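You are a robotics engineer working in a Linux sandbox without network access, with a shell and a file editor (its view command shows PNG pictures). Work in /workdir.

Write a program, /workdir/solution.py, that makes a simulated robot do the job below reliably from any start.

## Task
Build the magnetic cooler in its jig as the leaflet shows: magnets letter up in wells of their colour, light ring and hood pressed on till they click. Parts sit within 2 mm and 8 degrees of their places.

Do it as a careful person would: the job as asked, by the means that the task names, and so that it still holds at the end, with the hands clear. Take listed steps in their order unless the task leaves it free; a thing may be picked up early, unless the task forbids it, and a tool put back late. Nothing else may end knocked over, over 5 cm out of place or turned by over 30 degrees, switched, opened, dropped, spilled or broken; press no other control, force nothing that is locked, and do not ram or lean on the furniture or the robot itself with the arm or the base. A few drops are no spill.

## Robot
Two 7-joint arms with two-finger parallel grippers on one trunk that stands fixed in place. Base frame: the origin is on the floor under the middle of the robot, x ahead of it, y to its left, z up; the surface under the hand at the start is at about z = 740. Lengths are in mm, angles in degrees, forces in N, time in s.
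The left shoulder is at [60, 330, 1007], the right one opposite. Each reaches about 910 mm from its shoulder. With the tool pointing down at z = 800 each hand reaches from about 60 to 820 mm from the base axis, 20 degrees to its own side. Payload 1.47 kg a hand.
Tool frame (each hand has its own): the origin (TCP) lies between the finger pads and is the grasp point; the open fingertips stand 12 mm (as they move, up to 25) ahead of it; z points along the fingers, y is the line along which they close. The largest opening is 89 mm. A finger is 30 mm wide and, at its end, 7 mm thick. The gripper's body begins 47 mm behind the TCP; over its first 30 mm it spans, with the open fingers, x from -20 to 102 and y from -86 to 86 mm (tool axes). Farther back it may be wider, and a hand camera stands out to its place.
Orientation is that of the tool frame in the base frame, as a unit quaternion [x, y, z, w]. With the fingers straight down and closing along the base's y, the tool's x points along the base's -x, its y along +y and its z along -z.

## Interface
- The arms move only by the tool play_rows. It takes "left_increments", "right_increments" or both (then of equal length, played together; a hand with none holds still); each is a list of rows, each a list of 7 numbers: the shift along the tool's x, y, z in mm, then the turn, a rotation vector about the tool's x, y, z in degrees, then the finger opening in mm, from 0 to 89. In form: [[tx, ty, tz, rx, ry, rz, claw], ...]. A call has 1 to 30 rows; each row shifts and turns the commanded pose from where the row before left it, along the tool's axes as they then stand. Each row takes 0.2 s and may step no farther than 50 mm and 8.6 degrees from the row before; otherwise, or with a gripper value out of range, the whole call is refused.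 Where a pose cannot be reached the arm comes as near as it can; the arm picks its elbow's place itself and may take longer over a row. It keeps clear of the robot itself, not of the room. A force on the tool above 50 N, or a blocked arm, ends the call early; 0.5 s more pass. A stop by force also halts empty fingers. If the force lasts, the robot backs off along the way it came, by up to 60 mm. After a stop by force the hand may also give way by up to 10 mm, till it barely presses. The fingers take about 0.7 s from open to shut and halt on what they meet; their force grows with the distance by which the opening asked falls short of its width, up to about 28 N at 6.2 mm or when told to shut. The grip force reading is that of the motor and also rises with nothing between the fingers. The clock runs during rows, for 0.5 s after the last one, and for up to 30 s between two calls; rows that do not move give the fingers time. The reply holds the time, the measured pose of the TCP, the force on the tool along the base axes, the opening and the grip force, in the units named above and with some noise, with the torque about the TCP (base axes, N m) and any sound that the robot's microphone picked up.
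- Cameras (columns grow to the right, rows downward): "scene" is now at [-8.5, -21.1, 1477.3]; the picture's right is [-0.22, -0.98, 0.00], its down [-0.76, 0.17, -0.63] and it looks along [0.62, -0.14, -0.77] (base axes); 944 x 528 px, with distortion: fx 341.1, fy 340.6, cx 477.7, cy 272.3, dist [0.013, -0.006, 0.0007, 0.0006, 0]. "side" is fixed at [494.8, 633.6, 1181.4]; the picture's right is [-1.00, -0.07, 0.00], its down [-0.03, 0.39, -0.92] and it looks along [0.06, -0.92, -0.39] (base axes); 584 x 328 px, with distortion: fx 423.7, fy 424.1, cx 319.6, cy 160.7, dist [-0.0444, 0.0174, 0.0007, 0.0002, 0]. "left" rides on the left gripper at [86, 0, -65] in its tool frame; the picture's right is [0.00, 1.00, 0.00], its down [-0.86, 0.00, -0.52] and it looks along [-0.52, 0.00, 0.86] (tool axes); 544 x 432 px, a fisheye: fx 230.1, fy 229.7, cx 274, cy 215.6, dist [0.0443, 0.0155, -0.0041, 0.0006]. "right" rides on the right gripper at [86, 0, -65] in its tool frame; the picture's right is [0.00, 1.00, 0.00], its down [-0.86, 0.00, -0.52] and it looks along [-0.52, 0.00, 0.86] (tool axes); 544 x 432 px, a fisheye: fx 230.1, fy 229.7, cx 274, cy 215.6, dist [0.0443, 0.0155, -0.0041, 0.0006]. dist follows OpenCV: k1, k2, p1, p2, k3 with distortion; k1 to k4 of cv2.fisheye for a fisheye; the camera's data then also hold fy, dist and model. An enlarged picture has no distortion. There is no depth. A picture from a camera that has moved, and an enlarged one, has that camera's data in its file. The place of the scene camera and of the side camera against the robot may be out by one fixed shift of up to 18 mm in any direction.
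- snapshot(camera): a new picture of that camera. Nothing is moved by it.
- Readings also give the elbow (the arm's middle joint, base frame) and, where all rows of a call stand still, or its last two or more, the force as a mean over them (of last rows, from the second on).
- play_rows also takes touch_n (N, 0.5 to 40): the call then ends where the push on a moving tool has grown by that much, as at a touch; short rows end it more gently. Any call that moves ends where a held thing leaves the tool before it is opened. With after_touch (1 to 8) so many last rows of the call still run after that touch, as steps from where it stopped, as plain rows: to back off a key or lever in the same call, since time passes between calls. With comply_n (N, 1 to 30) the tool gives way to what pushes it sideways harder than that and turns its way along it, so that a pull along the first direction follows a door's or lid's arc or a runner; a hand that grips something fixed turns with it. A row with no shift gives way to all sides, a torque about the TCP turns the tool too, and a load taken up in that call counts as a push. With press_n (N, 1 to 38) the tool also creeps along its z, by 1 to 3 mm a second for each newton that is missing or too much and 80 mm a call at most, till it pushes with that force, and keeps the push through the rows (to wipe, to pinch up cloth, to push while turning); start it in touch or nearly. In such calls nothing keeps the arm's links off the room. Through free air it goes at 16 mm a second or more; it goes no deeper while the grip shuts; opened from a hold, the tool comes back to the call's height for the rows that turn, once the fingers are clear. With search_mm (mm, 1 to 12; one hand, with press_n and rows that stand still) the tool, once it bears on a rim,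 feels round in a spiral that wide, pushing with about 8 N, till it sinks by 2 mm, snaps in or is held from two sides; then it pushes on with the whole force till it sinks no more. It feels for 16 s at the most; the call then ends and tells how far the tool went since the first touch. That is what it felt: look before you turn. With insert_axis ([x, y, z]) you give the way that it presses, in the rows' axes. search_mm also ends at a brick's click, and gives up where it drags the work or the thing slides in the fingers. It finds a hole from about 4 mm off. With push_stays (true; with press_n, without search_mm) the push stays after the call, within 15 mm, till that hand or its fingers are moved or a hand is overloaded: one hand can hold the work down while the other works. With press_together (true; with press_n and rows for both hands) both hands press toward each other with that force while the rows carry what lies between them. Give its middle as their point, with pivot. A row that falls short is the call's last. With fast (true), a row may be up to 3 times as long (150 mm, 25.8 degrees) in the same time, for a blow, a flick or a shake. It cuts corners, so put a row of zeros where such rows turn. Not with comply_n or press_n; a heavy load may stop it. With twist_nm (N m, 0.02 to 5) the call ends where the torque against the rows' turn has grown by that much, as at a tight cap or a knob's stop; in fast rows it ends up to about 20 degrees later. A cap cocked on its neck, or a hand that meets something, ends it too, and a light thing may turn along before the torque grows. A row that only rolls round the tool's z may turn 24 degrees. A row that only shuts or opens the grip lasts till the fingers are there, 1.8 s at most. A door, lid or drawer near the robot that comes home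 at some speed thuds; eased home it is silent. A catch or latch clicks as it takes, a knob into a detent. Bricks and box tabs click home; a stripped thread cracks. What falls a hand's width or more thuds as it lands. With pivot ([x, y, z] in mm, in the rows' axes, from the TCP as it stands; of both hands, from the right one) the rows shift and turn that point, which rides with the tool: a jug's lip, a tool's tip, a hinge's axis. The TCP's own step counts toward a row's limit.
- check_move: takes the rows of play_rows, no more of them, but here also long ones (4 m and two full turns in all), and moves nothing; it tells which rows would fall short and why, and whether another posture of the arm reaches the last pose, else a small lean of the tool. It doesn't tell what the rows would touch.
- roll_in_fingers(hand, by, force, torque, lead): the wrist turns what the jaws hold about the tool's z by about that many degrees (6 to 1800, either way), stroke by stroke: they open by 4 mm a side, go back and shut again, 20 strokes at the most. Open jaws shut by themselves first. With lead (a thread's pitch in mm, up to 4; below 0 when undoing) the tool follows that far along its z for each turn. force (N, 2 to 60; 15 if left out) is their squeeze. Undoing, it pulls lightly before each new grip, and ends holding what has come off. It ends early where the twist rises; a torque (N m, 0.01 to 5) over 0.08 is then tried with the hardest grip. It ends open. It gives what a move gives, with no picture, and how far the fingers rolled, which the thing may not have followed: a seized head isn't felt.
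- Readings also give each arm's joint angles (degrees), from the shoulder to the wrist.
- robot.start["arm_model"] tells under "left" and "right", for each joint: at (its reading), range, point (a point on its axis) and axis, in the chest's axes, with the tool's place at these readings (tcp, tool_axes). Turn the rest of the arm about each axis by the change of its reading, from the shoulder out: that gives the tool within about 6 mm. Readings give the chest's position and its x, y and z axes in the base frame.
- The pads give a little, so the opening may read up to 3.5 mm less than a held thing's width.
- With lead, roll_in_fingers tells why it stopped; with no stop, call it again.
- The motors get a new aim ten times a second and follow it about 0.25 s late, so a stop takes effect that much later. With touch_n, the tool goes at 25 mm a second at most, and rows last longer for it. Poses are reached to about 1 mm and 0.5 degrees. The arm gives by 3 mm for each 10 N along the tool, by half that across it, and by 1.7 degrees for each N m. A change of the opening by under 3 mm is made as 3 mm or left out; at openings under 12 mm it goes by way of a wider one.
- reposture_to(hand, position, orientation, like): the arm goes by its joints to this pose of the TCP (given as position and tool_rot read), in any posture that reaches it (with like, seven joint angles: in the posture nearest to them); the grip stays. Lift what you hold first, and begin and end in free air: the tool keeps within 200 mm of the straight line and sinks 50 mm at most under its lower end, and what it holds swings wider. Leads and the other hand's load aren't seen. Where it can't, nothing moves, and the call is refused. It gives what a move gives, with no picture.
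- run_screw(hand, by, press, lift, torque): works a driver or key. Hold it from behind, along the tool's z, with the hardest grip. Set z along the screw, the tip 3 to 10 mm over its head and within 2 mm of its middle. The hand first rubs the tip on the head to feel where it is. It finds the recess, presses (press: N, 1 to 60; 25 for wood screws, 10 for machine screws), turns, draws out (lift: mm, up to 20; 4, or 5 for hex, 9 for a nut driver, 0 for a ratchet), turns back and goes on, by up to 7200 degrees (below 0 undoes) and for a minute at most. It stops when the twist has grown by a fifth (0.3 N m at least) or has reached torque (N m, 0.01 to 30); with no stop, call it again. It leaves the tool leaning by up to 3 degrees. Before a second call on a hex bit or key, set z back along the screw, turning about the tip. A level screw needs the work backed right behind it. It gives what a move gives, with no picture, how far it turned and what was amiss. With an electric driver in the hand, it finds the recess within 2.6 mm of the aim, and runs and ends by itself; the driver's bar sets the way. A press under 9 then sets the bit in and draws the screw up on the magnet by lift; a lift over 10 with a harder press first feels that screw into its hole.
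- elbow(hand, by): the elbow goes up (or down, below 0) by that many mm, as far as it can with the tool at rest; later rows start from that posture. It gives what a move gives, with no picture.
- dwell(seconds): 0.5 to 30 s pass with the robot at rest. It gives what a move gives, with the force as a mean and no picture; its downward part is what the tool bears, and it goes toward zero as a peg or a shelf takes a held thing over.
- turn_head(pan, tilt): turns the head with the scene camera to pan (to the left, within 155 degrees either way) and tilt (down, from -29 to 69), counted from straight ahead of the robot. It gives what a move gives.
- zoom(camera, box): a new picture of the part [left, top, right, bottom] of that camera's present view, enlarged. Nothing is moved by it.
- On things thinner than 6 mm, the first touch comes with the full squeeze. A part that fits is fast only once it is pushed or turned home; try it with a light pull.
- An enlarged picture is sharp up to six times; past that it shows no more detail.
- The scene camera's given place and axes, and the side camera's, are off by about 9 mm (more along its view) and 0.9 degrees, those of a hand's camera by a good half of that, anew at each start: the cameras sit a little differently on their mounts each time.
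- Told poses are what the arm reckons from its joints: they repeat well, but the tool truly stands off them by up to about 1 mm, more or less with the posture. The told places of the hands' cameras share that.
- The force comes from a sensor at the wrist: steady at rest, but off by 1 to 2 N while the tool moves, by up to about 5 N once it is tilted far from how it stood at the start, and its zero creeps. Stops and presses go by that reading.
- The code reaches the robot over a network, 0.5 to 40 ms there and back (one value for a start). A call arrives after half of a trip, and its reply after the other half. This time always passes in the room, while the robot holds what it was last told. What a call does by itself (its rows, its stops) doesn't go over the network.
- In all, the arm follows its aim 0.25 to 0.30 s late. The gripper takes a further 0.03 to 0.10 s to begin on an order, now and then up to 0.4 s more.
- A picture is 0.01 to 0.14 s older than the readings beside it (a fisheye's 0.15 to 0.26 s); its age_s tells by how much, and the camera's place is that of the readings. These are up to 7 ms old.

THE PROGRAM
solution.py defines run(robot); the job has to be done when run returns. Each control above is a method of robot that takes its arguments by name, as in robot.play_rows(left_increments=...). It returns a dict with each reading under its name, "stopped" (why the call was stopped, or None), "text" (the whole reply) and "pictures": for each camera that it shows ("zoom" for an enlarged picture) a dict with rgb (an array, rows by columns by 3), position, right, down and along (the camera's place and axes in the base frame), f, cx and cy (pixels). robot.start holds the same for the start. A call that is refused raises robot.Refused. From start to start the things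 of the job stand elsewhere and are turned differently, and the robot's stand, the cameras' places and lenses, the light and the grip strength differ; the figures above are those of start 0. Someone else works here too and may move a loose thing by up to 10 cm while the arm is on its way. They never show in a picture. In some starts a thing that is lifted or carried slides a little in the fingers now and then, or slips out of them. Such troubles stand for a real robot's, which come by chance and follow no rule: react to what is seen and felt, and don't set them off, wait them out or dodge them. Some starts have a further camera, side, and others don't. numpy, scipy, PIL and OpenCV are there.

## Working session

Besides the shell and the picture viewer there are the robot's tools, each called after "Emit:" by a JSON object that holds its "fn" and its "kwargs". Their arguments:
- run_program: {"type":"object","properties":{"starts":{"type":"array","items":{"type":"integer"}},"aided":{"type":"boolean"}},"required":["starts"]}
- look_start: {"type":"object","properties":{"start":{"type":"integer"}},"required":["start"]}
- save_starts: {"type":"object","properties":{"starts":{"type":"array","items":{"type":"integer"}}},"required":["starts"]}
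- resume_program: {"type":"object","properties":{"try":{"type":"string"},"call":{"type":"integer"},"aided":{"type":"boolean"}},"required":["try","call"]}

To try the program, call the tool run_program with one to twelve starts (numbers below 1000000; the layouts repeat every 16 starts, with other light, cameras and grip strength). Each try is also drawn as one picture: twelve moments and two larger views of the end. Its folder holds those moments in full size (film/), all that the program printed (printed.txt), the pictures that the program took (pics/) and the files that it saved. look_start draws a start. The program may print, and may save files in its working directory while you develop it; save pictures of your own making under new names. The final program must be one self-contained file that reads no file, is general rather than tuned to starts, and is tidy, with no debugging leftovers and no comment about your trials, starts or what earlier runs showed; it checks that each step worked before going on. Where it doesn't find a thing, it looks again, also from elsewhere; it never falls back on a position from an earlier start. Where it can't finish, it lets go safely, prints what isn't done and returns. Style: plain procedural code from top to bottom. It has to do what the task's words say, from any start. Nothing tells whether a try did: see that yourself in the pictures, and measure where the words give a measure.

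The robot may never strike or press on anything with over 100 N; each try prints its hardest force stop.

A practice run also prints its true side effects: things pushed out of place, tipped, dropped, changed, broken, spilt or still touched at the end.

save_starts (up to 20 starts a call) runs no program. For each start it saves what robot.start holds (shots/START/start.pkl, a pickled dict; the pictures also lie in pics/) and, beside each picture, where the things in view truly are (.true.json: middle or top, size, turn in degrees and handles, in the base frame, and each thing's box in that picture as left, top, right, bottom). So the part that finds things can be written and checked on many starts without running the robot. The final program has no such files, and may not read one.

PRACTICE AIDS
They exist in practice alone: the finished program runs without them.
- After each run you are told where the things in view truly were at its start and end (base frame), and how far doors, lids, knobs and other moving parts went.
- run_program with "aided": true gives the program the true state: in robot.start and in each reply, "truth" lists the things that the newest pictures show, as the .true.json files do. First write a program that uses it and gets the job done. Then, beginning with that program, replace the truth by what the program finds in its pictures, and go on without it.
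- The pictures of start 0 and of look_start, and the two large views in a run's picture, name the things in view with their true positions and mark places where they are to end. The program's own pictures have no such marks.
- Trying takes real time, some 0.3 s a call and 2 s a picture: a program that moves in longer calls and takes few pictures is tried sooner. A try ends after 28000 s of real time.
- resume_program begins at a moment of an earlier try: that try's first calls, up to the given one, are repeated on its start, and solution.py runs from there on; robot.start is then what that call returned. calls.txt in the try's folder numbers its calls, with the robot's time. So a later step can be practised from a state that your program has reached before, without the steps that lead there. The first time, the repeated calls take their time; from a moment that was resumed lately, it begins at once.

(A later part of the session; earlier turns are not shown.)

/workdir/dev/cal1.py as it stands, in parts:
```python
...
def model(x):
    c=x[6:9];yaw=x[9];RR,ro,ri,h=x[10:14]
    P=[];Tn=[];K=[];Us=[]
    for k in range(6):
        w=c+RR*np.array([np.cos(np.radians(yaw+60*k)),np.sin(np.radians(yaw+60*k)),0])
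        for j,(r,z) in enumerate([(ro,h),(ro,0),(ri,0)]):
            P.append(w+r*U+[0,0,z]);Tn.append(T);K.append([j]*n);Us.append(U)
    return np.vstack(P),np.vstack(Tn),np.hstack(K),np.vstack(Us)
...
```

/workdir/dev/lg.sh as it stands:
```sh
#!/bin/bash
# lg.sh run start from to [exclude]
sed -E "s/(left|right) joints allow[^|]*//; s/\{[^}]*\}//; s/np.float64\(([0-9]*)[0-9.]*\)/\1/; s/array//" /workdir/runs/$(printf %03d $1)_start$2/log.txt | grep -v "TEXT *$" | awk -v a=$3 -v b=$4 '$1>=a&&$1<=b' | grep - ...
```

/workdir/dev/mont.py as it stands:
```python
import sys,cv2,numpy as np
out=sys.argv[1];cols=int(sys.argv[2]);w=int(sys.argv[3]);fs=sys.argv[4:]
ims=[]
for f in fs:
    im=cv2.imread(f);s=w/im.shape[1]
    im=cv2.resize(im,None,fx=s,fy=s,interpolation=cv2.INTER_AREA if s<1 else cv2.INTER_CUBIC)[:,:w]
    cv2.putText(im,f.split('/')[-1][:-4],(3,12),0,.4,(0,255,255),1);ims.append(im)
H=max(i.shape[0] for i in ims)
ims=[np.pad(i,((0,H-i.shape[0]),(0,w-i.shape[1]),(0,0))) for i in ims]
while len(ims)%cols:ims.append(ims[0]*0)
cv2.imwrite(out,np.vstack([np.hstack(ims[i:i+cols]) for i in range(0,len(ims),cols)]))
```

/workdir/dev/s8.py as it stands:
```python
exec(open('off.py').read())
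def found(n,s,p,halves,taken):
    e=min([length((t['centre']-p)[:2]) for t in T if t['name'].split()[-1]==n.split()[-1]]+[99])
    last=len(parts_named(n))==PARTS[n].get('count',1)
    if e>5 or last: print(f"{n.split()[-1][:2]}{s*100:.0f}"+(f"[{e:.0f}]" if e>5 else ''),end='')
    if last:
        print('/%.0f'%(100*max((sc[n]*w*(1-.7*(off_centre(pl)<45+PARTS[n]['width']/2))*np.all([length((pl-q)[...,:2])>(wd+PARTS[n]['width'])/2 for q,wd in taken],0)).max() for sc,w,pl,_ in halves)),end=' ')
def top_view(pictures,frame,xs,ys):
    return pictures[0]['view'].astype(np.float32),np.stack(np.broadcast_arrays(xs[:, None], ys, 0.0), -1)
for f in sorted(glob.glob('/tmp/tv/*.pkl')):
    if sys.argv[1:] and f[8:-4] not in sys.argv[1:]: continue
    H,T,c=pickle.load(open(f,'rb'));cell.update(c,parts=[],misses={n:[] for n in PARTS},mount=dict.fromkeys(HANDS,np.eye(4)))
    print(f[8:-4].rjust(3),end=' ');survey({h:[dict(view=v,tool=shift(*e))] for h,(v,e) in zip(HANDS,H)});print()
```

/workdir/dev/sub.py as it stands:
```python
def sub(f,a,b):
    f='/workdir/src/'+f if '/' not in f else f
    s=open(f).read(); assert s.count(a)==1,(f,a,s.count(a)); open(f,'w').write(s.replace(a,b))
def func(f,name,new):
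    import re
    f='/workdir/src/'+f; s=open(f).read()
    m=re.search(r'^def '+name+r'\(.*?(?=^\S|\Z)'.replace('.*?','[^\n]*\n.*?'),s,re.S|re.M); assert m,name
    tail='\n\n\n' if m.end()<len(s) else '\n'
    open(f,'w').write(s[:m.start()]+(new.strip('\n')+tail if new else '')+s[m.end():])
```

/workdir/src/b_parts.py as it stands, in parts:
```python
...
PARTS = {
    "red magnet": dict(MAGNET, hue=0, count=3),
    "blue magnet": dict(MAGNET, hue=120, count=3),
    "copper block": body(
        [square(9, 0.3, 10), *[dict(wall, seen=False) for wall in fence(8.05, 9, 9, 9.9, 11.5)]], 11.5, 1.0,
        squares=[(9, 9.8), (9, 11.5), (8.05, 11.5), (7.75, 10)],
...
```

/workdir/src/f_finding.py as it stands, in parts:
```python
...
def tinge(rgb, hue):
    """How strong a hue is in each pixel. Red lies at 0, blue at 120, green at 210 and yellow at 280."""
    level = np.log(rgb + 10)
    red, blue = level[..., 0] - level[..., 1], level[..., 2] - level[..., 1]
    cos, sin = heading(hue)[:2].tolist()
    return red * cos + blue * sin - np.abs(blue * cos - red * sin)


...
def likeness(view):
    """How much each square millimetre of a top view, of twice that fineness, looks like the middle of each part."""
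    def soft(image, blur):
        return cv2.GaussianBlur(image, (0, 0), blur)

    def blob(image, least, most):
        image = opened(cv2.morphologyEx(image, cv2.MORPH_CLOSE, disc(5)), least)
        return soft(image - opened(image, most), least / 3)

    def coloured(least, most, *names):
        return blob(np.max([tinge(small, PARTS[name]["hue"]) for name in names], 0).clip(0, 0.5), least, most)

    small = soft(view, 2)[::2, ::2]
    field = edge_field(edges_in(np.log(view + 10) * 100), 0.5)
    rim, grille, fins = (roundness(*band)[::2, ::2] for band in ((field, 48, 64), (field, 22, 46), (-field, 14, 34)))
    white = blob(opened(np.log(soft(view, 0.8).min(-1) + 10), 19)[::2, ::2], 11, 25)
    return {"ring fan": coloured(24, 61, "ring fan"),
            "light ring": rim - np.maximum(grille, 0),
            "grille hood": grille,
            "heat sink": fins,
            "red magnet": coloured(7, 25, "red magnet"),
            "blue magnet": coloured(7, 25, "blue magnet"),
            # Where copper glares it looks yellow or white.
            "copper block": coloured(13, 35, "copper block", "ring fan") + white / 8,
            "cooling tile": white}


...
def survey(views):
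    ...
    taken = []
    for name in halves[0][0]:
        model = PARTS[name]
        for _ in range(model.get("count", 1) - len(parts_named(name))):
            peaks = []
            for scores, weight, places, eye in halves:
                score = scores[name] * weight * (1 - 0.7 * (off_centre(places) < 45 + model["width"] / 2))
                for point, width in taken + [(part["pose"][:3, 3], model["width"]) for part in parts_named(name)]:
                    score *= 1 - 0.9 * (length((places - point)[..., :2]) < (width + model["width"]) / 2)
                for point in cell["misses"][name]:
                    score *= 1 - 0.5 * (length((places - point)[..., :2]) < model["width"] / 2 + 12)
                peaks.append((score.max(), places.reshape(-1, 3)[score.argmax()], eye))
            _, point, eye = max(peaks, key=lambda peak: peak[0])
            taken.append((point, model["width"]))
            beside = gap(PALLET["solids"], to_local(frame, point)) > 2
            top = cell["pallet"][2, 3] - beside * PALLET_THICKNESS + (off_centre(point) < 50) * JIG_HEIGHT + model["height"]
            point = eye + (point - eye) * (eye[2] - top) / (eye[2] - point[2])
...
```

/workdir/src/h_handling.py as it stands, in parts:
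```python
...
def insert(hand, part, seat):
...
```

```bash
cd /workdir && python3 - <<'E'
import sys; sys.path.insert(0,'dev')
from sub import *
sub('f_finding.py','''            "light ring": rim - np.maximum(grille, 0),
            "grille hood": grille,
''','''            "grille hood": grille,
            "light ring": rim,
''')
sub('f_finding.py','''    def coloured(least, most, *names):
        return blob(np.max([tinge(small, PARTS[name]["hue"]) for name in names], 0).clip(0, 0.5), least, most)

    small = soft(view, 2)[::2, ::2]
''','''    colour = {name: tinge(soft(view, 2)[::2, ::2], model["hue"]).clip(0, 0.5) for name, model in PARTS.items() if "hue" in model}
    # Where copper glares it looks yellow or white.
    warm = np.maximum(colour["copper block"], colour["ring fan"])
''')
sub('f_finding.py','coloured(24, 61, "ring fan")','blob(colour["ring fan"], 24, 61)')
sub('f_finding.py','coloured(7, 25, "red magnet")','blob(colour["red magnet"], 7, 25)')
sub('f_finding.py','coloured(7, 25, "blue magnet")','blob(colour["blue magnet"], 7, 25)')
sub('f_finding.py','''            # Where copper glares it looks yellow or white.
            "copper block": coloured(13, 35, "copper block", "ring fan") + white / 8,''','''            "copper block": blob(warm, 13, 35) + white * (0.1 + 2 * soft(warm, 8)),''')
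sub('f_finding.py','< (width + model["width"]) / 2)','< (width + model["width"]) / 2 + 5)')
sub('/workdir/dev/s8.py',"PARTS[n]['width'])/2 for","PARTS[n]['width'])/2+5 for")
E
cd dev; python3 s8.py; cd ..; cat runs/026*/log.txt runs/022*/log.txt | grep -a -A3 "inspect.*copper" | grep -a "marked\|inspect" | sed -E 's/.*(T[0-9]+) Y.*/\1/; s/.*marked//' | tr '\n' ' '; X="steady\|mount \| cal \|fitted\|bear\|found\|TEXT\|assembly\|colour\|marked"; echo; bash dev/lg.sh 26 11 225 245 "$X"; bash dev/lg.sh 26 11 660 700 "$X"; echo; bash dev/lg.sh 26 9 270 440 "$X" | cut -c1-150;  echo; bash dev/lg.sh 26 14 205 227 "$X" | cut -c1-150
```

```text
  0 fa49/0 ho23[11]/11 ri31/6 si24/6 ma17/6 ma37[5]ma26/10 bl22/9 ti94/34 
  1 fa49/0 ho20/7 ri32/7 si28/6 ma24/5 ma24/9 bl44/9 ti92/40 
 11 fa49/0 ho22/12 ri32/7 si32/5 ma19/6 ma24/9 bl35/9 ti93/34 
 12 fa49/0 ho22/9 ri31/7 si30/7 ma26/0 ma24/6 bl49/9 ti91/37 
 14 fa49/2 ho21/6 ri29/7 si31/6 ma35/4 ma24/8 bl52/12 ti92/33 
  2 fa39/0 ho20/6 ri30/6 si31/5 ma26/0 ma22/6 bl55/9 ti94/28 
  3 fa49/0 ho22[10]/14 ri32/8 si28/7 ma33/0 ma12/6 bl51/9 ti93/41 
  5 fa49/1 ho18/6 ri33/8 si31/6 ma31/1 ma17/6 bl54/8 ti80/40 
  8 fa49/1 ho19/9 ri26/7 si13/5 ma40/1 ma21/6 bl15/14 ti88/27 
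  9 fa41/1 ho22/8 ri32/7 si16/7 ma35/3 ma42[8]ma24/11 bl61/10 ti94/46 
T90  47.28 4.26 T0  33.82 41.32 T0  33.22 25.26 T0  36.4 28.62 T0  36.0 8.56 T0 T0 T5  33.6 47.49 T0  33.78 8.31 T0 T0 T0 T0 T0 T0  36.22 18.4 T0  35.77 4.61 T0 T0 T5  33.01 14.02 T12  37.83 14.59 T10  35.79 17.39 T0  34.65 29.27 T0  35.25 14.41 T0  34.02 27.0 T0  29.87 8.14 T12  46.86 6.12 T0  33.9 11.25 
 228.2 inspect left red magnet [0.36 0.81 0.8 ] [560.92 250.98 757.39] 0.0 T[561.0, 251.0, 757.0] T0 Y-105.0 [752.0, 762.0]
 230.0 pick left red magnet 0.84 [-0.1 0.17 0.01 0.01 -0. -0. ] [-0. 0. 24.92] (84, ([0.02, -0.03, 0. ]))
 236.9 closed 11.9 16.7 [-0.4 -0.1 -0.3]
 244.0 held 0.4 [-0.64 0.03 0.08 0.01 -0.4 0. ] 11.9
 244.0 TROUBLE the red magnet has slid in the fingers
 667.7 inspect left cooling tile [0.23 0.65 0.95 0.94] [654.78 150.08 762.1 ] 0.0 T[655.0, 150.0, 762.0] T0 Y-90.0 [760.0, 764.0]
 670.6 pick left cooling tile 0.85 [0.14 0.07 0.02 0.03 0. 0.01] [-0. 0. 23.68] (106, ([-0. , 0.02, 0. ]))
 675.5 closed 15.2 16.6 [-1.5 -0.3 -0.3]
 681.6 held 0.36 [-1.02 -0.26 -0.11 0.03 0.87 -0.73] 15.2
 681.6 TROUBLE the cooling tile has slid in the fingers
 699.8 inspect left cooling tile [0.21 0.94 0.95] [525.47 -26.45 754.01] 0.0 T[526.0, -26.0, 754.0] T0 Y-82.0 [752.0, 756.0]
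 699.8 TROUBLE the left hand can't get at the cooling tile

 271.9 pick left red magnet 0.77 [0.52 0.08 -0.01 -0.01 -0.01 0. ] [-0. -0. 24.92] (211, ([0., -0., 0.]))
 279.8 closed 12.1 16.3 [0.2 -0.4 0.4]
 288.2 held 0.44 [0.05 0.06 0.31 0.04 0.56 -0. ] 12.1
 288.2 TROUBLE the red magnet has slid in the fingers
 307.3 inspect left red magnet [0.22 0.88 0.88] [545.46 -84.85 756.97] 0.0 T[545.0, -84.0, 757.0] T0 Y27.0 [752.0, 762.0]
 309.6 pick left red magnet 0.8 [-0.07 0.27 -0.01 0. -0.01 0. ] [0. -0. 24.92] (160, ([-0.01, 0.01, 0. ]))
 314.3 closed 12.1 17.1 [0.2 -0.2 0.2]
 321.0 TROUBLE the left arm didn't get to its goal (stopped in row 4 (left hand): the held thing left the tool; the commanded pose is now the measured
 332.3 inspect right red magnet [6.44 0.52 0.52 0.52 0.56] [658.9 29.29 768.63] 0.0 T[659.0, 30.0, 769.0] T0 Y35.0 [764.0, 774.0]
 332.3 AT SEAT red magnet [-0.3 0.35 -0.22 0.04 0.02 0.27] False
 361.7 inspect left blue magnet [0.4 0.86 0.85] [466.88 6.95 744.48] 0.0 T[467.0, 7.0, 745.0] T0 Y10.0 [740.0, 750.0]
 367.6 pick left blue magnet 0.69 [-0.19 0.05 0.01 0.01 -0. -0. ] [12.5 -0. 24.92] (219, ([-0.05, 0.02, 0. ]))
 372.0 closed 11.6 18.5 [0.5 0. 0.5]
 379.2 held 0.62 [-0.7 -0.14 -0.26 -0.08 -0.04 -0. ] 11.6
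 392.5 feel_in [4.2 4.2] False 4.2 [-1.1 0.9 3.9] 11.6
 392.5 insert blue magnet 0 [-0.09 0.21 4.2 -0.05 -0.28 -0.02] T[677.0, 39.0, 773.0] T0 Y39.0 [768.0, 778.0]
 398.8 inspect left blue magnet [0.45 0.57 0.56 0.56 0.53] [675.52 38.53 768.91] 0.45 T[675.0, 38.0, 769.0] T0 Y34.0 [764.0, 774.0]
 398.8 AT SEAT blue magnet [-0.01 -0.48 0.05 -0.41 0. -0.03] False
 429.1 inspect left blue magnet [0.22 0.84 0.84] [536.15 -144.89 757.08] 0.0 T[536.0, -145.0, 757.0] T0 Y-27.0 [752.0, 762.0]
 431.4 pick left blue magnet 0.78 [0.1 0. -0. -0.01 -0.01 0. ] [12.5 0. 24.92] (256, ([0. , -0.02, 0. ]))
 439.1 closed 11.6 16.4 [0.1 -0.3 0.5]

 212.5 pick right red magnet 0.67 [-0.55 0.28 -0.02 -0.01 -0.01 0. ] [-0. 0. 24.92] (269, ([-0., 0., 0.]))
 218.5 closed 11.8 16.4 [-0.3 -0.5 0.1]
 226.0 held 0.29 [-0.26 -1.56 -0.03 0.02 -1.14 0. ] 11.8
 226.0 TROUBLE the red magnet has slid in the fingers
```

```bash
cd /workdir; rm -f /tmp/a.png; python3 dev/mont.py /tmp/a.png 4 360 runs/026_start11/k024[34]*held.jpg runs/026_start11/k0681*held.jpg runs/026_start9/k0288*held.jpg runs/026_start14/k022[56]*held.jpg; for s in 0 3 5 8 9 11 14; do echo -n "$s: "; grep -a " held \[\| held 0" runs/026_start$s/log.txt | sed 's/[][]/ /g' | awk '{printf "%.0f(%.1f,%.1f,%.0f) ",$3*100,$4,$5,$8}' | cut -c1-330; done
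```

```text
0: 51(0.8,-0.7,0) 60(0.1,-0.8,0) 52(1.4,-0.7,1) 55(0.1,-0.8,2) 72(0.3,-0.7,0) 62(0.7,-0.7,0) 69(-0.0,-0.7,0) 
3: 55(0.6,-0.7,-0) 60(0.2,-0.7,0) 58(0.3,-0.7,0) 67(-0.4,-0.7,0) 65(-0.7,-0.1,0) 64(-0.9,-0.1,-0) 58(-0.1,-0.8,-4) 63(0.2,0.0,-1) 64(0.1,-0.6,0) 66(0.5,-0.7,0) 85(0.1,-0.7,0) 70(-0.6,-0.7,0) 
5: 63(-0.7,-0.0,-0) 61(0.1,-0.0,-0) 70(-0.8,-0.2,-0) 66(0.7,-0.1,-0) 66(-0.6,-0.2,0) 
8: 64(-0.2,-0.1,-0) 57(0.6,-0.9,0) 58(-0.3,-0.8,0) 71(-0.6,-0.8,1) 66(0.5,-0.8,1) 62(0.2,-0.7,0) 59(0.4,-0.9,0) 57(0.7,-0.4,-1) 70(0.2,-0.8,0) 75(-0.1,-0.8,0) 73(-0.0,-0.0,0) 76(-0.0,-0.0,0) 78(0.0,-0.0,-0) 74(0.5,-0.8,0) 87(0.1,-0.7,-0) 85(0.4,-0.7,-0) 87(0.5,-0.8,0) 85(-0.2,-0.1,0) 87(-0.1,-0.8,-0) 
9: 51(-0.6,0.1,-0) 49(0.3,0.0,0) 44(0.1,0.1,1) 62(-0.7,-0.1,-0) 64(-0.6,-0.2,0) 
11: 49(-0.8,0.0,-0) 55(-0.4,0.0,-0) 40(-0.6,0.0,-0) 44(-0.7,-0.1,-0) 52(-0.6,0.1,-0) 63(-0.3,-0.1,0) 61(-0.5,0.0,0) 60(-0.4,0.1,-0) 36(-1.0,-0.3,1) 
14: 59(0.2,-0.8,-0) 29(-0.3,-1.6,-1) 55(-1.1,-0.2,0) 52(-0.1,-0.8,0) 68(0.4,-0.8,0) 65(-0.6,-0.1,0) 62(1.2,-0.7,0) 65(-0.0,-0.8,-0) 55(0.4,-0.4,-1) 74(0.3,-0.8,0) 75(0.3,-0.7,0) 77(0.8,-0.8,0) 89(-0.5,-0.8,-0) 80(0.1,-0.8,0) 
```

View /tmp/a.png

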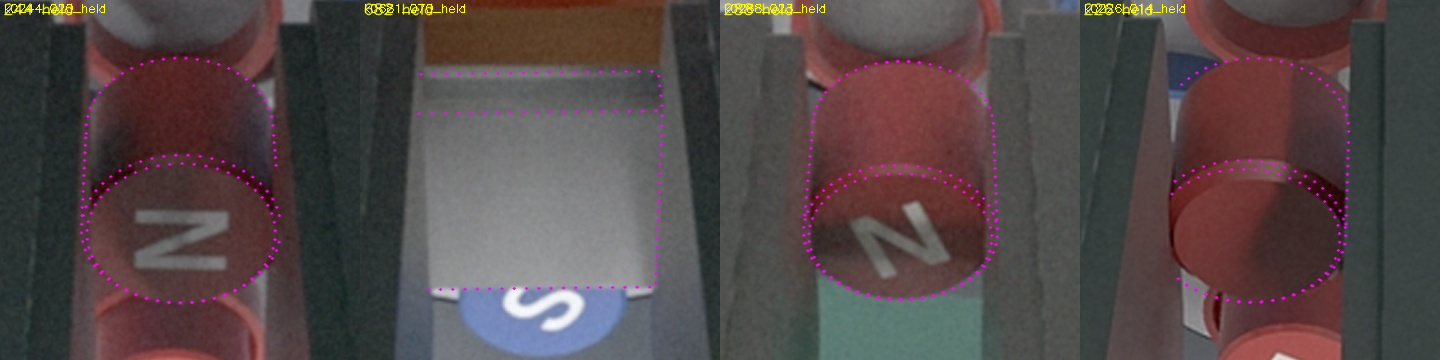

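```bash
cd /workdir && wc -l src/*.py dev/aids.py && cat src/a_geometry.py src/b_parts.py src/c_robot.py
```

```text
  217 src/a_geometry.py
   66 src/b_parts.py
  204 src/c_robot.py
  184 src/d_pictures.py
  106 src/e_moving.py
  159 src/f_finding.py
  199 src/g_inspect.py
  281 src/h_handling.py
  135 src/i_run.py
   42 dev/aids.py
 1593 total
"""Builds the magnetic cooler in its jig, in the order of the leaflet.

Lengths are in mm, angles in degrees and forces in N. A pose is a 4 x 4 matrix in the base frame.
Every part is modelled from tubes and boxes. The same model is fitted to the edges in the hand
cameras' pictures and is used to keep the fingers clear.
"""
import contextlib
import functools
import itertools
import time

import cv2
import numpy as np
from scipy.optimize import least_squares
from scipy.spatial.distance import cdist
from scipy.spatial.transform import Rotation


# ---------------------------------------------------------------- poses

X, Y, Z = np.eye(3)


def shift(x=0.0, y=0.0, z=0.0):
    pose = np.eye(4)
    pose[:3, 3] = x, y, z
    return pose


def turn(vector):
    pose = np.eye(4)
    pose[:3, :3] = cv2.Rodrigues(np.radians(np.array(vector, float)))[0]
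    return pose


def put_at(pose, point):
    pose = pose.copy()
    pose[:3, 3] = point
    return pose


def inverse(pose):
    back = np.eye(4)
    back[:3, :3] = pose[:3, :3].T
    back[:3, 3] = -pose[:3, 3] @ pose[:3, :3]
    return back


def to_world(pose, points):
    return points @ pose[:3, :3].T + pose[:3, 3]


def to_local(pose, points):
    return (points - pose[:3, 3]) @ pose[:3, :3]


def nudged(pose, change):
    """The pose shifted by change[:3] and turned about its own origin by change[3:], in base axes."""
    return put_at(turn(change[3:6]) @ pose, pose[:3, 3] + change[:3])


def difference(pose, origin):
    """The change that nudges origin onto pose."""
    vector = Rotation.from_matrix(pose[:3, :3] @ origin[:3, :3].T).as_rotvec(degrees=True)
    return np.r_[pose[:3, 3] - origin[:3, 3], vector]


def length(vectors):
    return np.linalg.norm(vectors, axis=-1)


def unit(vectors):
    return vectors / np.maximum(length(vectors), 1e-9)[..., None]


def angle_between(a, b):
    return np.degrees(np.arccos(np.clip(unit(a) @ unit(b), -1, 1)))


def bearing(vector):
    return np.degrees(np.arctan2(vector[1], vector[0]))


def heading(angle):
    return np.array([np.cos(np.radians(angle)), np.sin(np.radians(angle)), 0])


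def wrapped(angle, period=360):
    return (angle + period / 2) % period - period / 2


def swing(a, b):
    """The shortest turn, as a rotation vector, that takes direction a to direction b."""
    axis = np.cross(a, b)
    return unit(axis if length(axis) > 1e-9 else np.cross(a, [0.6, 0.8, 0])) * angle_between(a, b)


def tilt_of(pose):
    return angle_between(pose[:3, 2], Z)


# ---------------------------------------------------------------- solids

def tube(inner, outer, low, high, middle=(0, 0), seen=True):
    return dict(round=True, inner=inner, half=np.array([outer, outer, (high - low) / 2]), seen=seen,
                pose=shift(middle[0], middle[1], (low + high) / 2))


def box(xs, ys, zs, yaw=0, seen=True):
    low, high = np.array([xs, ys, zs], float).T
    return dict(round=False, half=(high - low) / 2, seen=seen, pose=turn(yaw * Z) @ shift(*(low + high) / 2))


def square(half, low, high):
    return box((-half, half), (-half, half), (low, high))


def fence(inner, outer, half_length, low, high):
    return [box((inner, outer), (-half_length, half_length), (low, high), yaw) for yaw in (0, 90, 180, 270)]


def moved(solids, pose):
    return [dict(solid, pose=pose @ solid["pose"]) for solid in solids]


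def gap(solids, points):
    """Distance of each point from the nearest solid, below zero inside."""
    least = np.full(points.shape[:-1], np.inf)
    for solid in solids:
        local = to_local(solid["pose"], points)
        beyond = np.abs(local) - solid["half"]
        if solid["round"]:
            radius = length(local[..., :2])
            beyond[..., 0] = radius - solid["half"][0]
            beyond[..., 1] = solid["inner"] - radius if solid["inner"] else -1e6
        least = np.minimum(least, length(np.maximum(beyond, 0)) + np.minimum(beyond.max(-1), 0))
    return least


def hidden(solids, points, eye):
    """Whether a solid stands between each point and the eye."""
    rays = unit(eye - points) + 1e-9
    reach = length(eye - points)
    blocked = np.zeros(len(points), bool)
    for solid in solids:
        start, way = to_local(solid["pose"], points), rays @ solid["pose"][:3, :3]
        half = solid["half"] - 0.03
        middle, spread = -start / way, half / np.abs(way)
        if solid["round"]:
            flat = way[:, 0] ** 2 + way[:, 1] ** 2
            nearest = -(start[:, 0] * way[:, 0] + start[:, 1] * way[:, 1]) / flat
            miss = start[:, 0] ** 2 + start[:, 1] ** 2 - flat * nearest ** 2
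            middle[:, :2] = nearest[:, None]
            spread[:, :2] = np.sqrt(np.maximum(half[0] ** 2 - miss, 0) / flat)[:, None]
        enter = np.maximum((middle - spread).max(1), 0)
        leave = np.minimum((middle + spread).min(1), reach)
        hit = enter < leave
        if solid["round"] and solid["inner"]:
            widest = miss + flat * np.maximum((enter - nearest) ** 2, (leave - nearest) ** 2)
            hit &= widest > (solid["inner"] + 0.03) ** 2
        blocked |= hit
    return blocked


def box_edges(solid, solids, spacing):
    """Points along those edges of a box that are edges of the whole body too, with their directions."""
    half, rows = solid["half"], []
    for (a, b, c), u, v in itertools.product(((X, Y, Z), (Y, Z, X), (Z, X, Y)), (-1, 1), (-1, 1)):
        count = int(2 * half @ c / spacing + 0.3)
        rows += [(half * (u * a + v * b + ((2 * i + 1) / count - 1) * c), a, b, c) for i in range(count)]
    points, a, b, c = (np.array(rows) @ solid["pose"][:3, :3].T).transpose(1, 0, 2)
    points = points + solid["pose"][:3, 3]
    filled = sum(gap(solids, points + 0.05 * (u * a + v * b)) < 0 for u in (-1, 1) for v in (-1, 1))
    return np.hstack([points, c])[filled % 2 == 1]


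def circle_edge(radius, level, middle, spacing):
    angles = np.linspace(0, 360, max(12, int(2 * np.pi * radius / spacing)), endpoint=False)
    return np.array([[*(middle + radius * heading(angle) + level * Z), *heading(angle + 90)] for angle in angles])


def square_edge(half, level, spacing):
    steps = np.linspace(-half, half, int(2 * half / spacing) + 2)[1:-1]
    return np.array([[*(half * heading(angle) + step * heading(angle + 90) + level * Z), *heading(angle + 90)]
                     for angle in range(0, 360, 90) for step in steps])


def body(solids, height, spacing, circles=(), squares=(), **facts):
    """A model made of solids, with further edges as circles (radius, level[, middle]) and squares (half width, level).

    Its origin lies at half its height.
    """
    edges = [box_edges(solid, solids, spacing) for solid in solids if solid["seen"] and not solid["round"]]
    edges += [circle_edge(radius, level, sum(middle), spacing) for radius, level, *middle in circles]
    edges = np.concatenate(edges + [square_edge(half, level, spacing) for half, level in squares])
    return dict(solids=moved(solids, shift(z=-height / 2)), points=edges[:, :3] - height / 2 * Z, tangents=edges[:, 3:],
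                height=height, spacing=spacing, **facts)


def outline(model, pose, eye, others=()):
    """The edges and contours of a model that show from the eye, in the model's own frame."""
    near = to_local(pose, eye)
    points, tangents = [model["points"]], [model["tangents"]]
    for solid in model["solids"]:
        radius, _, half = solid["half"]
        away = near - solid["pose"][:3, 3]
        if solid["round"] and solid["seen"] and half > 2 and length(away[:2]) > radius + 0.2 * abs(away[2]):
            levels = np.arange(1 - half, half - 0.5, model["spacing"])[:, None] * Z
            for side in (-1, 1):
                angle = bearing(away) + side * np.degrees(np.arccos(radius / length(away[:2])))
                points.append(solid["pose"][:3, 3] + radius * heading(angle) + levels)
                tangents.append(np.tile(Z, (len(levels), 1)))
    points, tangents = np.concatenate(points), np.concatenate(tangents)
    shown = ~hidden(model["solids"], points, near) & (np.abs((unit(near - points) * tangents).sum(1)) < 0.97)
    shown[shown] = ~hidden(others, to_world(pose, points[shown]), eye)
    return points[shown], tangents[shown]



# ---------------------------------------------------------------- the parts

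TABLE_LEVEL = 740.0
PALLET_THICKNESS = 12.0
JIG_HEIGHT = 12.0
POST_HEIGHT = 8.0
WELLS = [19 * heading(angle) for angle in range(0, 360, 60)]

# From the middle of the pallet's top, x away from the robot.
PALLET = body([box((-160, 160), (-310, 310), (-PALLET_THICKNESS, -0.1)), box((-158, 158), (-308, 308), (-1, 0))], 0, 8.0)
BENCH = [*PALLET["solids"], box((-900, 900), (-900, 900), (-99, -PALLET_THICKNESS))]
NEXT_WORK_PLACE = box((-220, 500), (368, 900), (-PALLET_THICKNESS, 125))
SHELL_PLACE = shift(40, 0, JIG_HEIGHT) @ turn(-90 * Z)
# The low rings and the post on the pallet, on which nothing is to be put down.
MAGNET_SEATS = [box((-100, -10), (130, 260), (0, 1)), tube(0, 6, 0, POST_HEIGHT, (70, 130))]

# The shell in its jig, from the shell's floor. The wells are red and blue in turn.
SHELL = body([tube(0, 50, -JIG_HEIGHT, 0, seen=False), *fence(9.3, 10.8, 4, 0, 4),
              *[tube(6.3, 7.6, 0, 3.5, well) for well in WELLS], *[tube(6.8, 7.6, 3.5, 4, well) for well in WELLS]], 0, 1.5,
             circles=[(29.95, 0)] + [(*circle, well) for well in WELLS for circle in ((7.62, 4), (6.3, 3.5), (7.62, 0), (6.3, 0))],
             step=1.0)

# step: of the search in pictures.  shows: the share of its outline that a good picture shows.  hue: see tinge().
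# looks: the turn after which it looks the same, 0 for any turn.  keyed: the turn after which it fits again.
# marked: only marks tell its top from its foot.
# width: between the fingers.  band: the middle of what they bear on, above the foot.
# holds: how it may be held for fitting, as its offset along the tool's x and the fingertips' level above its foot.
# seat: the level of its foot above the shell's floor.  rim: how much higher it stands if it misses its seat.
# caught: the height below which its seat has it.  drops: how far it has yet to go when the fingers meet its neighbours.
# feels: how far to feel round for its seat.  pressed: the fingertips' opening and level as they press it till it clicks.
MAGNET = body([tube(0, 6, 0.7, 9.65), tube(0, 5.3, 0, 10, seen=False)], 10, 0.7,
              circles=[(5.65, 10), (6, 9.65), (6, 0.7), (5.3, 0)],
              step=1.0, shows=0.8, looks=0, marked=True, width=12, band=5, holds=[(0, 4.9), (12.5, 4.9), (-12.5, 4.9)],
              seat=0, rim=4, caught=2, feels=0)
PARTS = {
    "red magnet": dict(MAGNET, hue=0, count=3),
    "blue magnet": dict(MAGNET, hue=120, count=3),
    "copper block": body(
        [square(9, 0.3, 10), *[dict(wall, seen=False) for wall in fence(8.05, 9, 9, 9.9, 11.5)]], 11.5, 1.0,
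        squares=[(9, 9.8), (9, 11.5), (8.05, 11.5), (7.75, 10)],
        step=1.2, shows=0.66, hue=312, looks=90, marked=True, width=18, band=5.75, holds=[(0, 7.6)],
        seat=0, rim=4, caught=3.05, drops=2.4, feels=1.4),
    "cooling tile": body(
        [square(7.5, 0.35, 3.9)], 4, 0.8,
        step=1.0, shows=0.85, looks=90, width=15, band=2, holds=[(0, 0.6)], seat=10, rim=1.5, caught=0.9, drops=0.9, feels=0.9),
    "light ring": body(
        [tube(26.85, 30, 1, 8), tube(27.7, 30, 0, 1), tube(25.9, 28.1, 8, 11.2), tube(25.9, 27.25, 11.2, 12)], 12, 2.5,
        circles=[(25.9, 12), (27.25, 12), (28.1, 11.2), (28.1, 8), (30.05, 8), (30.05, 0), (26.85, 1), (25.9, 8)],
        step=1.6, shows=0.63, looks=0, width=60, band=4, holds=[(0, 2.2)], seat=0, rim=4, caught=2.3, feels=1.5, pressed=(56, 8)),
    "heat sink": body(
        [tube(0, 22, 2.5, 4.4), tube(0, 7, 4.4, 13.2, seen=False), tube(0, 2, 13.2, 20), *fence(7.8, 11, 11, 0, 2.5),
         *[box((7, 22), (-0.5, 0.5), (4.4, 12.5), yaw) for yaw in range(0, 360, 15)]], 21, 3.0,
        circles=[(22.05, 2.65), (21.9, 4.4), (6.75, 13.45), (2.02, 20), (1, 21)],
        step=1.6, shows=0.68, looks=15, keyed=90, width=44, band=7.5, holds=[(0, 3.0)], seat=11.5, rim=2.5, caught=1.2, feels=1.0),
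    "ring fan": body(
        [tube(20.6, 22, 0, 8), tube(2.25, 9, 0, 8, seen=False)], 8, 1.5,
        circles=[(22, 8), (22, 0), (20.6, 8), (9, 8), (2.25, 8)],
        step=1.6, shows=0.9, hue=283, looks=0, width=44, band=4, holds=[(0, 1.5)], seat=25, rim=7.5, caught=3, feels=1.6),
    "grille hood": body(
        [tube(26.4, 30, 0, 28), tube(0, 6.8, 26, 28), *[tube(r, r + 1.95, 26, 28) for r in (10.5, 15.5, 20.5)],
         *[box((6.8, 26.4), (-1, 1), (26, 28), yaw) for yaw in range(0, 360, 60)]], 28, 3.0,
        circles=[(30, 0)] + [(r, 28) for r in (6.8, 10.5, 12.45, 15.5, 17.45, 20.5, 22.45, 26.4, 30)],
        step=1.6, shows=0.76, looks=60, width=60, band=14, holds=[(0, 9.0)], seat=8, rim=4, caught=2.7, feels=1.5, pressed=(18, 28)),
}

# ---------------------------------------------------------------- the hands

HANDS = ("left", "right")
DOWN = turn(180 * Y)
WIDE = 88
SQUEEZE = 7
GIVE = 0.3  # mm by which the arm gives way for each newton along the tool
cell = {}


class Trouble(Exception):
    """A step that didn't work."""


def other(hand):
    return HANDS[hand == "left"]


def tip_reach(opening):
    """How far the fingertips stand ahead of the TCP; the fingers swing on links of 55 mm."""
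    return np.sqrt(55 ** 2 - (opening / 2 - 9) ** 2) - 29.9


def finger_solids(opening):
    tip, inner = tip_reach(opening), opening / 2
    return [box(xs, (inner + ys[0], inner + ys[1]), (tip - zs[1], tip - zs[0]), yaw)
            for yaw in (0, 180)
            for xs, ys, zs in (((-15, 15), (0, 7), (0, 43)), ((-8, 8), (7, 13), (8, 43)),
                               ((-15, 15), (3, 22), (43, 75)), ((-8, 8), (22, 42), (52, 75)))]


@functools.cache
def hand_points(opening, margin=0.0):
    """Points all over the fingers, with a margin at their sides, and round the gripper's body, camera and wrist."""
    def grid(xs, ys, zs):
        return np.array(list(itertools.product(xs, ys, zs)), float)

    tip, inner = tip_reach(opening), opening / 2
    side, back = 15 + margin, inner + 7 + margin
    finger = np.concatenate([grid(np.linspace(-side, side, 11), np.linspace(inner, back, 3), tip - np.array([0, 3, 6, 10])),
                             grid(np.linspace(-side, side, 5), (inner, back), tip - np.arange(14, 44, 4)),
                             grid((-8, 0, 8), [back + 6], tip - np.arange(8, 44, 5)),
                             grid((-15, 0, 15), (inner + 3, inner + 22), (tip - 43, tip - 55)),
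                             grid((-8, 8), [inner + 40], [tip - 54])])
    bulk = np.concatenate([grid((-20, 0, 20), np.linspace(-1, 1, 7) * max(inner + 44, 62), (-42, -75)),
                           grid((-39, 0, 39), (-52, 0, 52), (-75, -100, -130)),
                           grid((50, 78, 104), (-18, 18), (-55, -80, -105)),
                           grid((-50, 0, 50), (-50, 0, 50), (-160, -200, -250, -300))])
    return np.concatenate([finger, finger * [1, -1, 1], bulk])


def measured(hand):
    pose = shift(*cell["reply"][hand + "_position"])
    pose[:3, :3] = Rotation.from_quat(cell["reply"][hand + "_tool_rot"]).as_matrix()
    return pose


def opening_of(hand):
    return cell["reply"][hand + "_opening"]


def force_on(hand):
    return np.array(cell["reply"][hand + "_force"])


def attitude(hand, pose):
    """The tool's spin and lean. At a spin of 0 or 360 its camera faces the shoulder and the wrist is at its end."""
    lean = swing(-Z, pose[:3, 2])
    yaw = bearing(-(turn(-lean) @ pose)[:3, 0])
    return (yaw - bearing(pose[:3, 3] - cell["shoulder"][hand])) % 360, lean


def tool_pose(hand, point, spin, lean=(0, 0, 0)):
    yaw = spin + bearing(point - cell["shoulder"][hand])
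    return put_at(turn(lean) @ turn(yaw * Z) @ DOWN, point)


def spare_reach(hand, pose):
    """How much farther the arm could stretch at this pose."""
    wrist = to_local(pose, cell["shoulder"][hand]) + 247 * Z
    return 648 - np.hypot(length(wrist[:2]) - 76, wrist[2])


def between(hand, start, goal, step, turn_step):
    """Poses on the straight way to the goal; the spin goes the way round that the wrist allows."""
    (spin, lean), (last_spin, last_lean) = attitude(hand, start), attitude(hand, goal)
    change = difference(goal, start)
    sweep = last_spin - spin if length(change[3:]) > 5 or length(change[:3]) > 60 else wrapped(last_spin - spin)
    round_shoulder = bearing(goal[:3, 3] - cell["shoulder"][hand]) - bearing(start[:3, 3] - cell["shoulder"][hand])
    turning = 1.15 * abs(sweep + round_shoulder) + 0.5 * abs(round_shoulder) + length(last_lean - lean)
    count = int(max(length(change[:3]) / step, turning / turn_step)) + 1
    return [tool_pose(hand, start[:3, 3] + share * change[:3], spin + share * sweep, lean + share * (last_lean - lean))
            for share in np.arange(1, count + 1) / count]


def way_through(hand, start, goals, step, turn_step):
    poses = [start]
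    for goal in goals:
        poses += between(hand, poses[-1], goal, step, turn_step)
    return poses


def rows_through(hand, goals, step, turn_step):
    poses = way_through(hand, cell["aim"][hand], goals, step, turn_step)
    rows = [[*difference(inverse(a) @ b, np.eye(4)).tolist(), float(cell["claw"][hand])]
            for a, b in zip(poses, poses[1:])]
    return rows, poses


def can_follow(hand, goals):
    rows, _ = rows_through(hand, goals, 200, 45)
    try:
        return "would fall short" not in cell["robot"].check_move(**{hand + "_increments": rows})["text"]
    except cell["robot"].Refused:
        return False


def play(hand, rows, **options):
    cell["reply"] = cell["robot"].play_rows(**{hand + "_increments": rows}, **options)
    cell["snapped"] |= any(sound in cell["reply"]["text"].partition("heard")[2] for sound in ("snap", "click"))
    heard(options)  #dev
    return cell["reply"]["stopped"]


def still_rows(hand, count):
    return [[0, 0, 0, 0, 0, 0, float(cell["claw"][hand])]] * count


def go(hand, *goals, step=45.0, claw=None, touch=None):
    """Moves through the goals. With a touch force it tells whether it met something on its way."""
    if claw is not None:
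        cell["claw"][hand] = claw
    rows, poses = rows_through(hand, goals, step, 8.3)
    rows, poses = rows + still_rows(hand, 1), poses + poses[-1:]
    for first in range(0, len(rows), 30):
        stopped = play(hand, rows[first:first + 30], **(dict(touch_n=touch) if touch else {}))
        aim, here = poses[min(first + 30, len(rows))], measured(hand)
        if touch and stopped and "as much as was asked" in stopped:
            way = unit(aim[:3, 3] - poses[first][:3, 3])
            nearest = min(poses, key=lambda pose: length(difference(here, pose)))
            cell["aim"][hand] = shift(*way * (way @ difference(here, nearest)[:3])) @ nearest
            return True
        error = difference(here, aim)
        if stopped or length(error[:3]) > 6 or length(error[3:]) > 3:
            cell["aim"][hand] = here
            raise Trouble(f"the {hand} arm didn't get to its goal ({stopped or 'it fell short'})")
        # The aim is never told, so in free air it is kept in step with what the arm reports.
        cell["aim"][hand] = nudged(aim, (0 if touch else 0.15 if length(error[:3]) < 1.5 else 0.8) * error)
    return False


def steady(hand, goal):
    """Works off the arm's small errors at a goal, by its readings."""
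    for tolerance in (0.35, 0.4, 0.45, 0.55):
        error, push = difference(goal, measured(hand))[:3], force_on(hand)
        if length(error) < tolerance or go(hand, shift(*0.7 * error) @ cell["aim"][hand], touch=3):
            break
        note('   steady', error, force_on(hand))  #dev
        if length(force_on(hand) - push) > 1.5:
            break


def creep(hand, change):
    """A small, slow move in touch with something; the arm's springiness takes up what can't give way."""
    rows, poses = rows_through(hand, [nudged(cell["aim"][hand], np.r_[change, 0, 0, 0])], max(0.7, length(change) / 15), 1.5)
    stopped = play(hand, rows + still_rows(hand, 1))
    cell["aim"][hand] = measured(hand) if stopped else poses[-1]
    if stopped and (cell["held"] or "left the tool" not in stopped):
        raise Trouble(f"the {hand} arm was stopped ({stopped})")


def bear_down(hand, force, level, unloaded):
    """Pushes down step by step, giving way sideways, till it reaches the force or the level, or something snaps."""
    start = measured(hand)
    for _ in range(30):
        push = force_on(hand) - unloaded
        down = min((force - push[2]) * GIVE, measured(hand)[2, 3] - level, 2)
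        if cell["snapped"] or (abs(down) < 0.4 and length(push[:2]) < 2 + force / 5):
            break
        # Under a hard push the arm bends sideways, and would skid off.
        aside = push[:2] * GIVE / 2 + 0.8 * (force > 10) * difference(start, measured(hand))[:2]
        creep(hand, [*aside, -down])
        note('   bear', measured(hand)[:3, 3], force_on(hand) - unloaded, opening_of(hand))  #dev


def set_fingers(hand, claw):
    cell["claw"][hand] = claw
    play(hand, still_rows(hand, 2))


def reposture(hand, pose):
    """Takes the empty hand to a pose high in the air, with the elbow up."""
    side = 1 if hand == "left" else -1
    like = [-side * bearing(pose[:3, 3] - cell["shoulder"][hand]), 0, 0, 115, 0, 70,
            side * (attitude(hand, pose)[0] - 180)]
    cell["reply"] = cell["robot"].reposture_to(hand=hand, position=pose[:3, 3].tolist(), like=[float(a) for a in like],
                                               orientation=Rotation.from_matrix(pose[:3, :3]).as_quat().tolist())
    cell["aim"][hand] = measured(hand)


def rest_pose(hand):
    side = 1 if hand == "left" else -1
    return tool_pose(hand, cell["shoulder"][hand] + [400, side * 130, 10], 180 - side * 90)
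```

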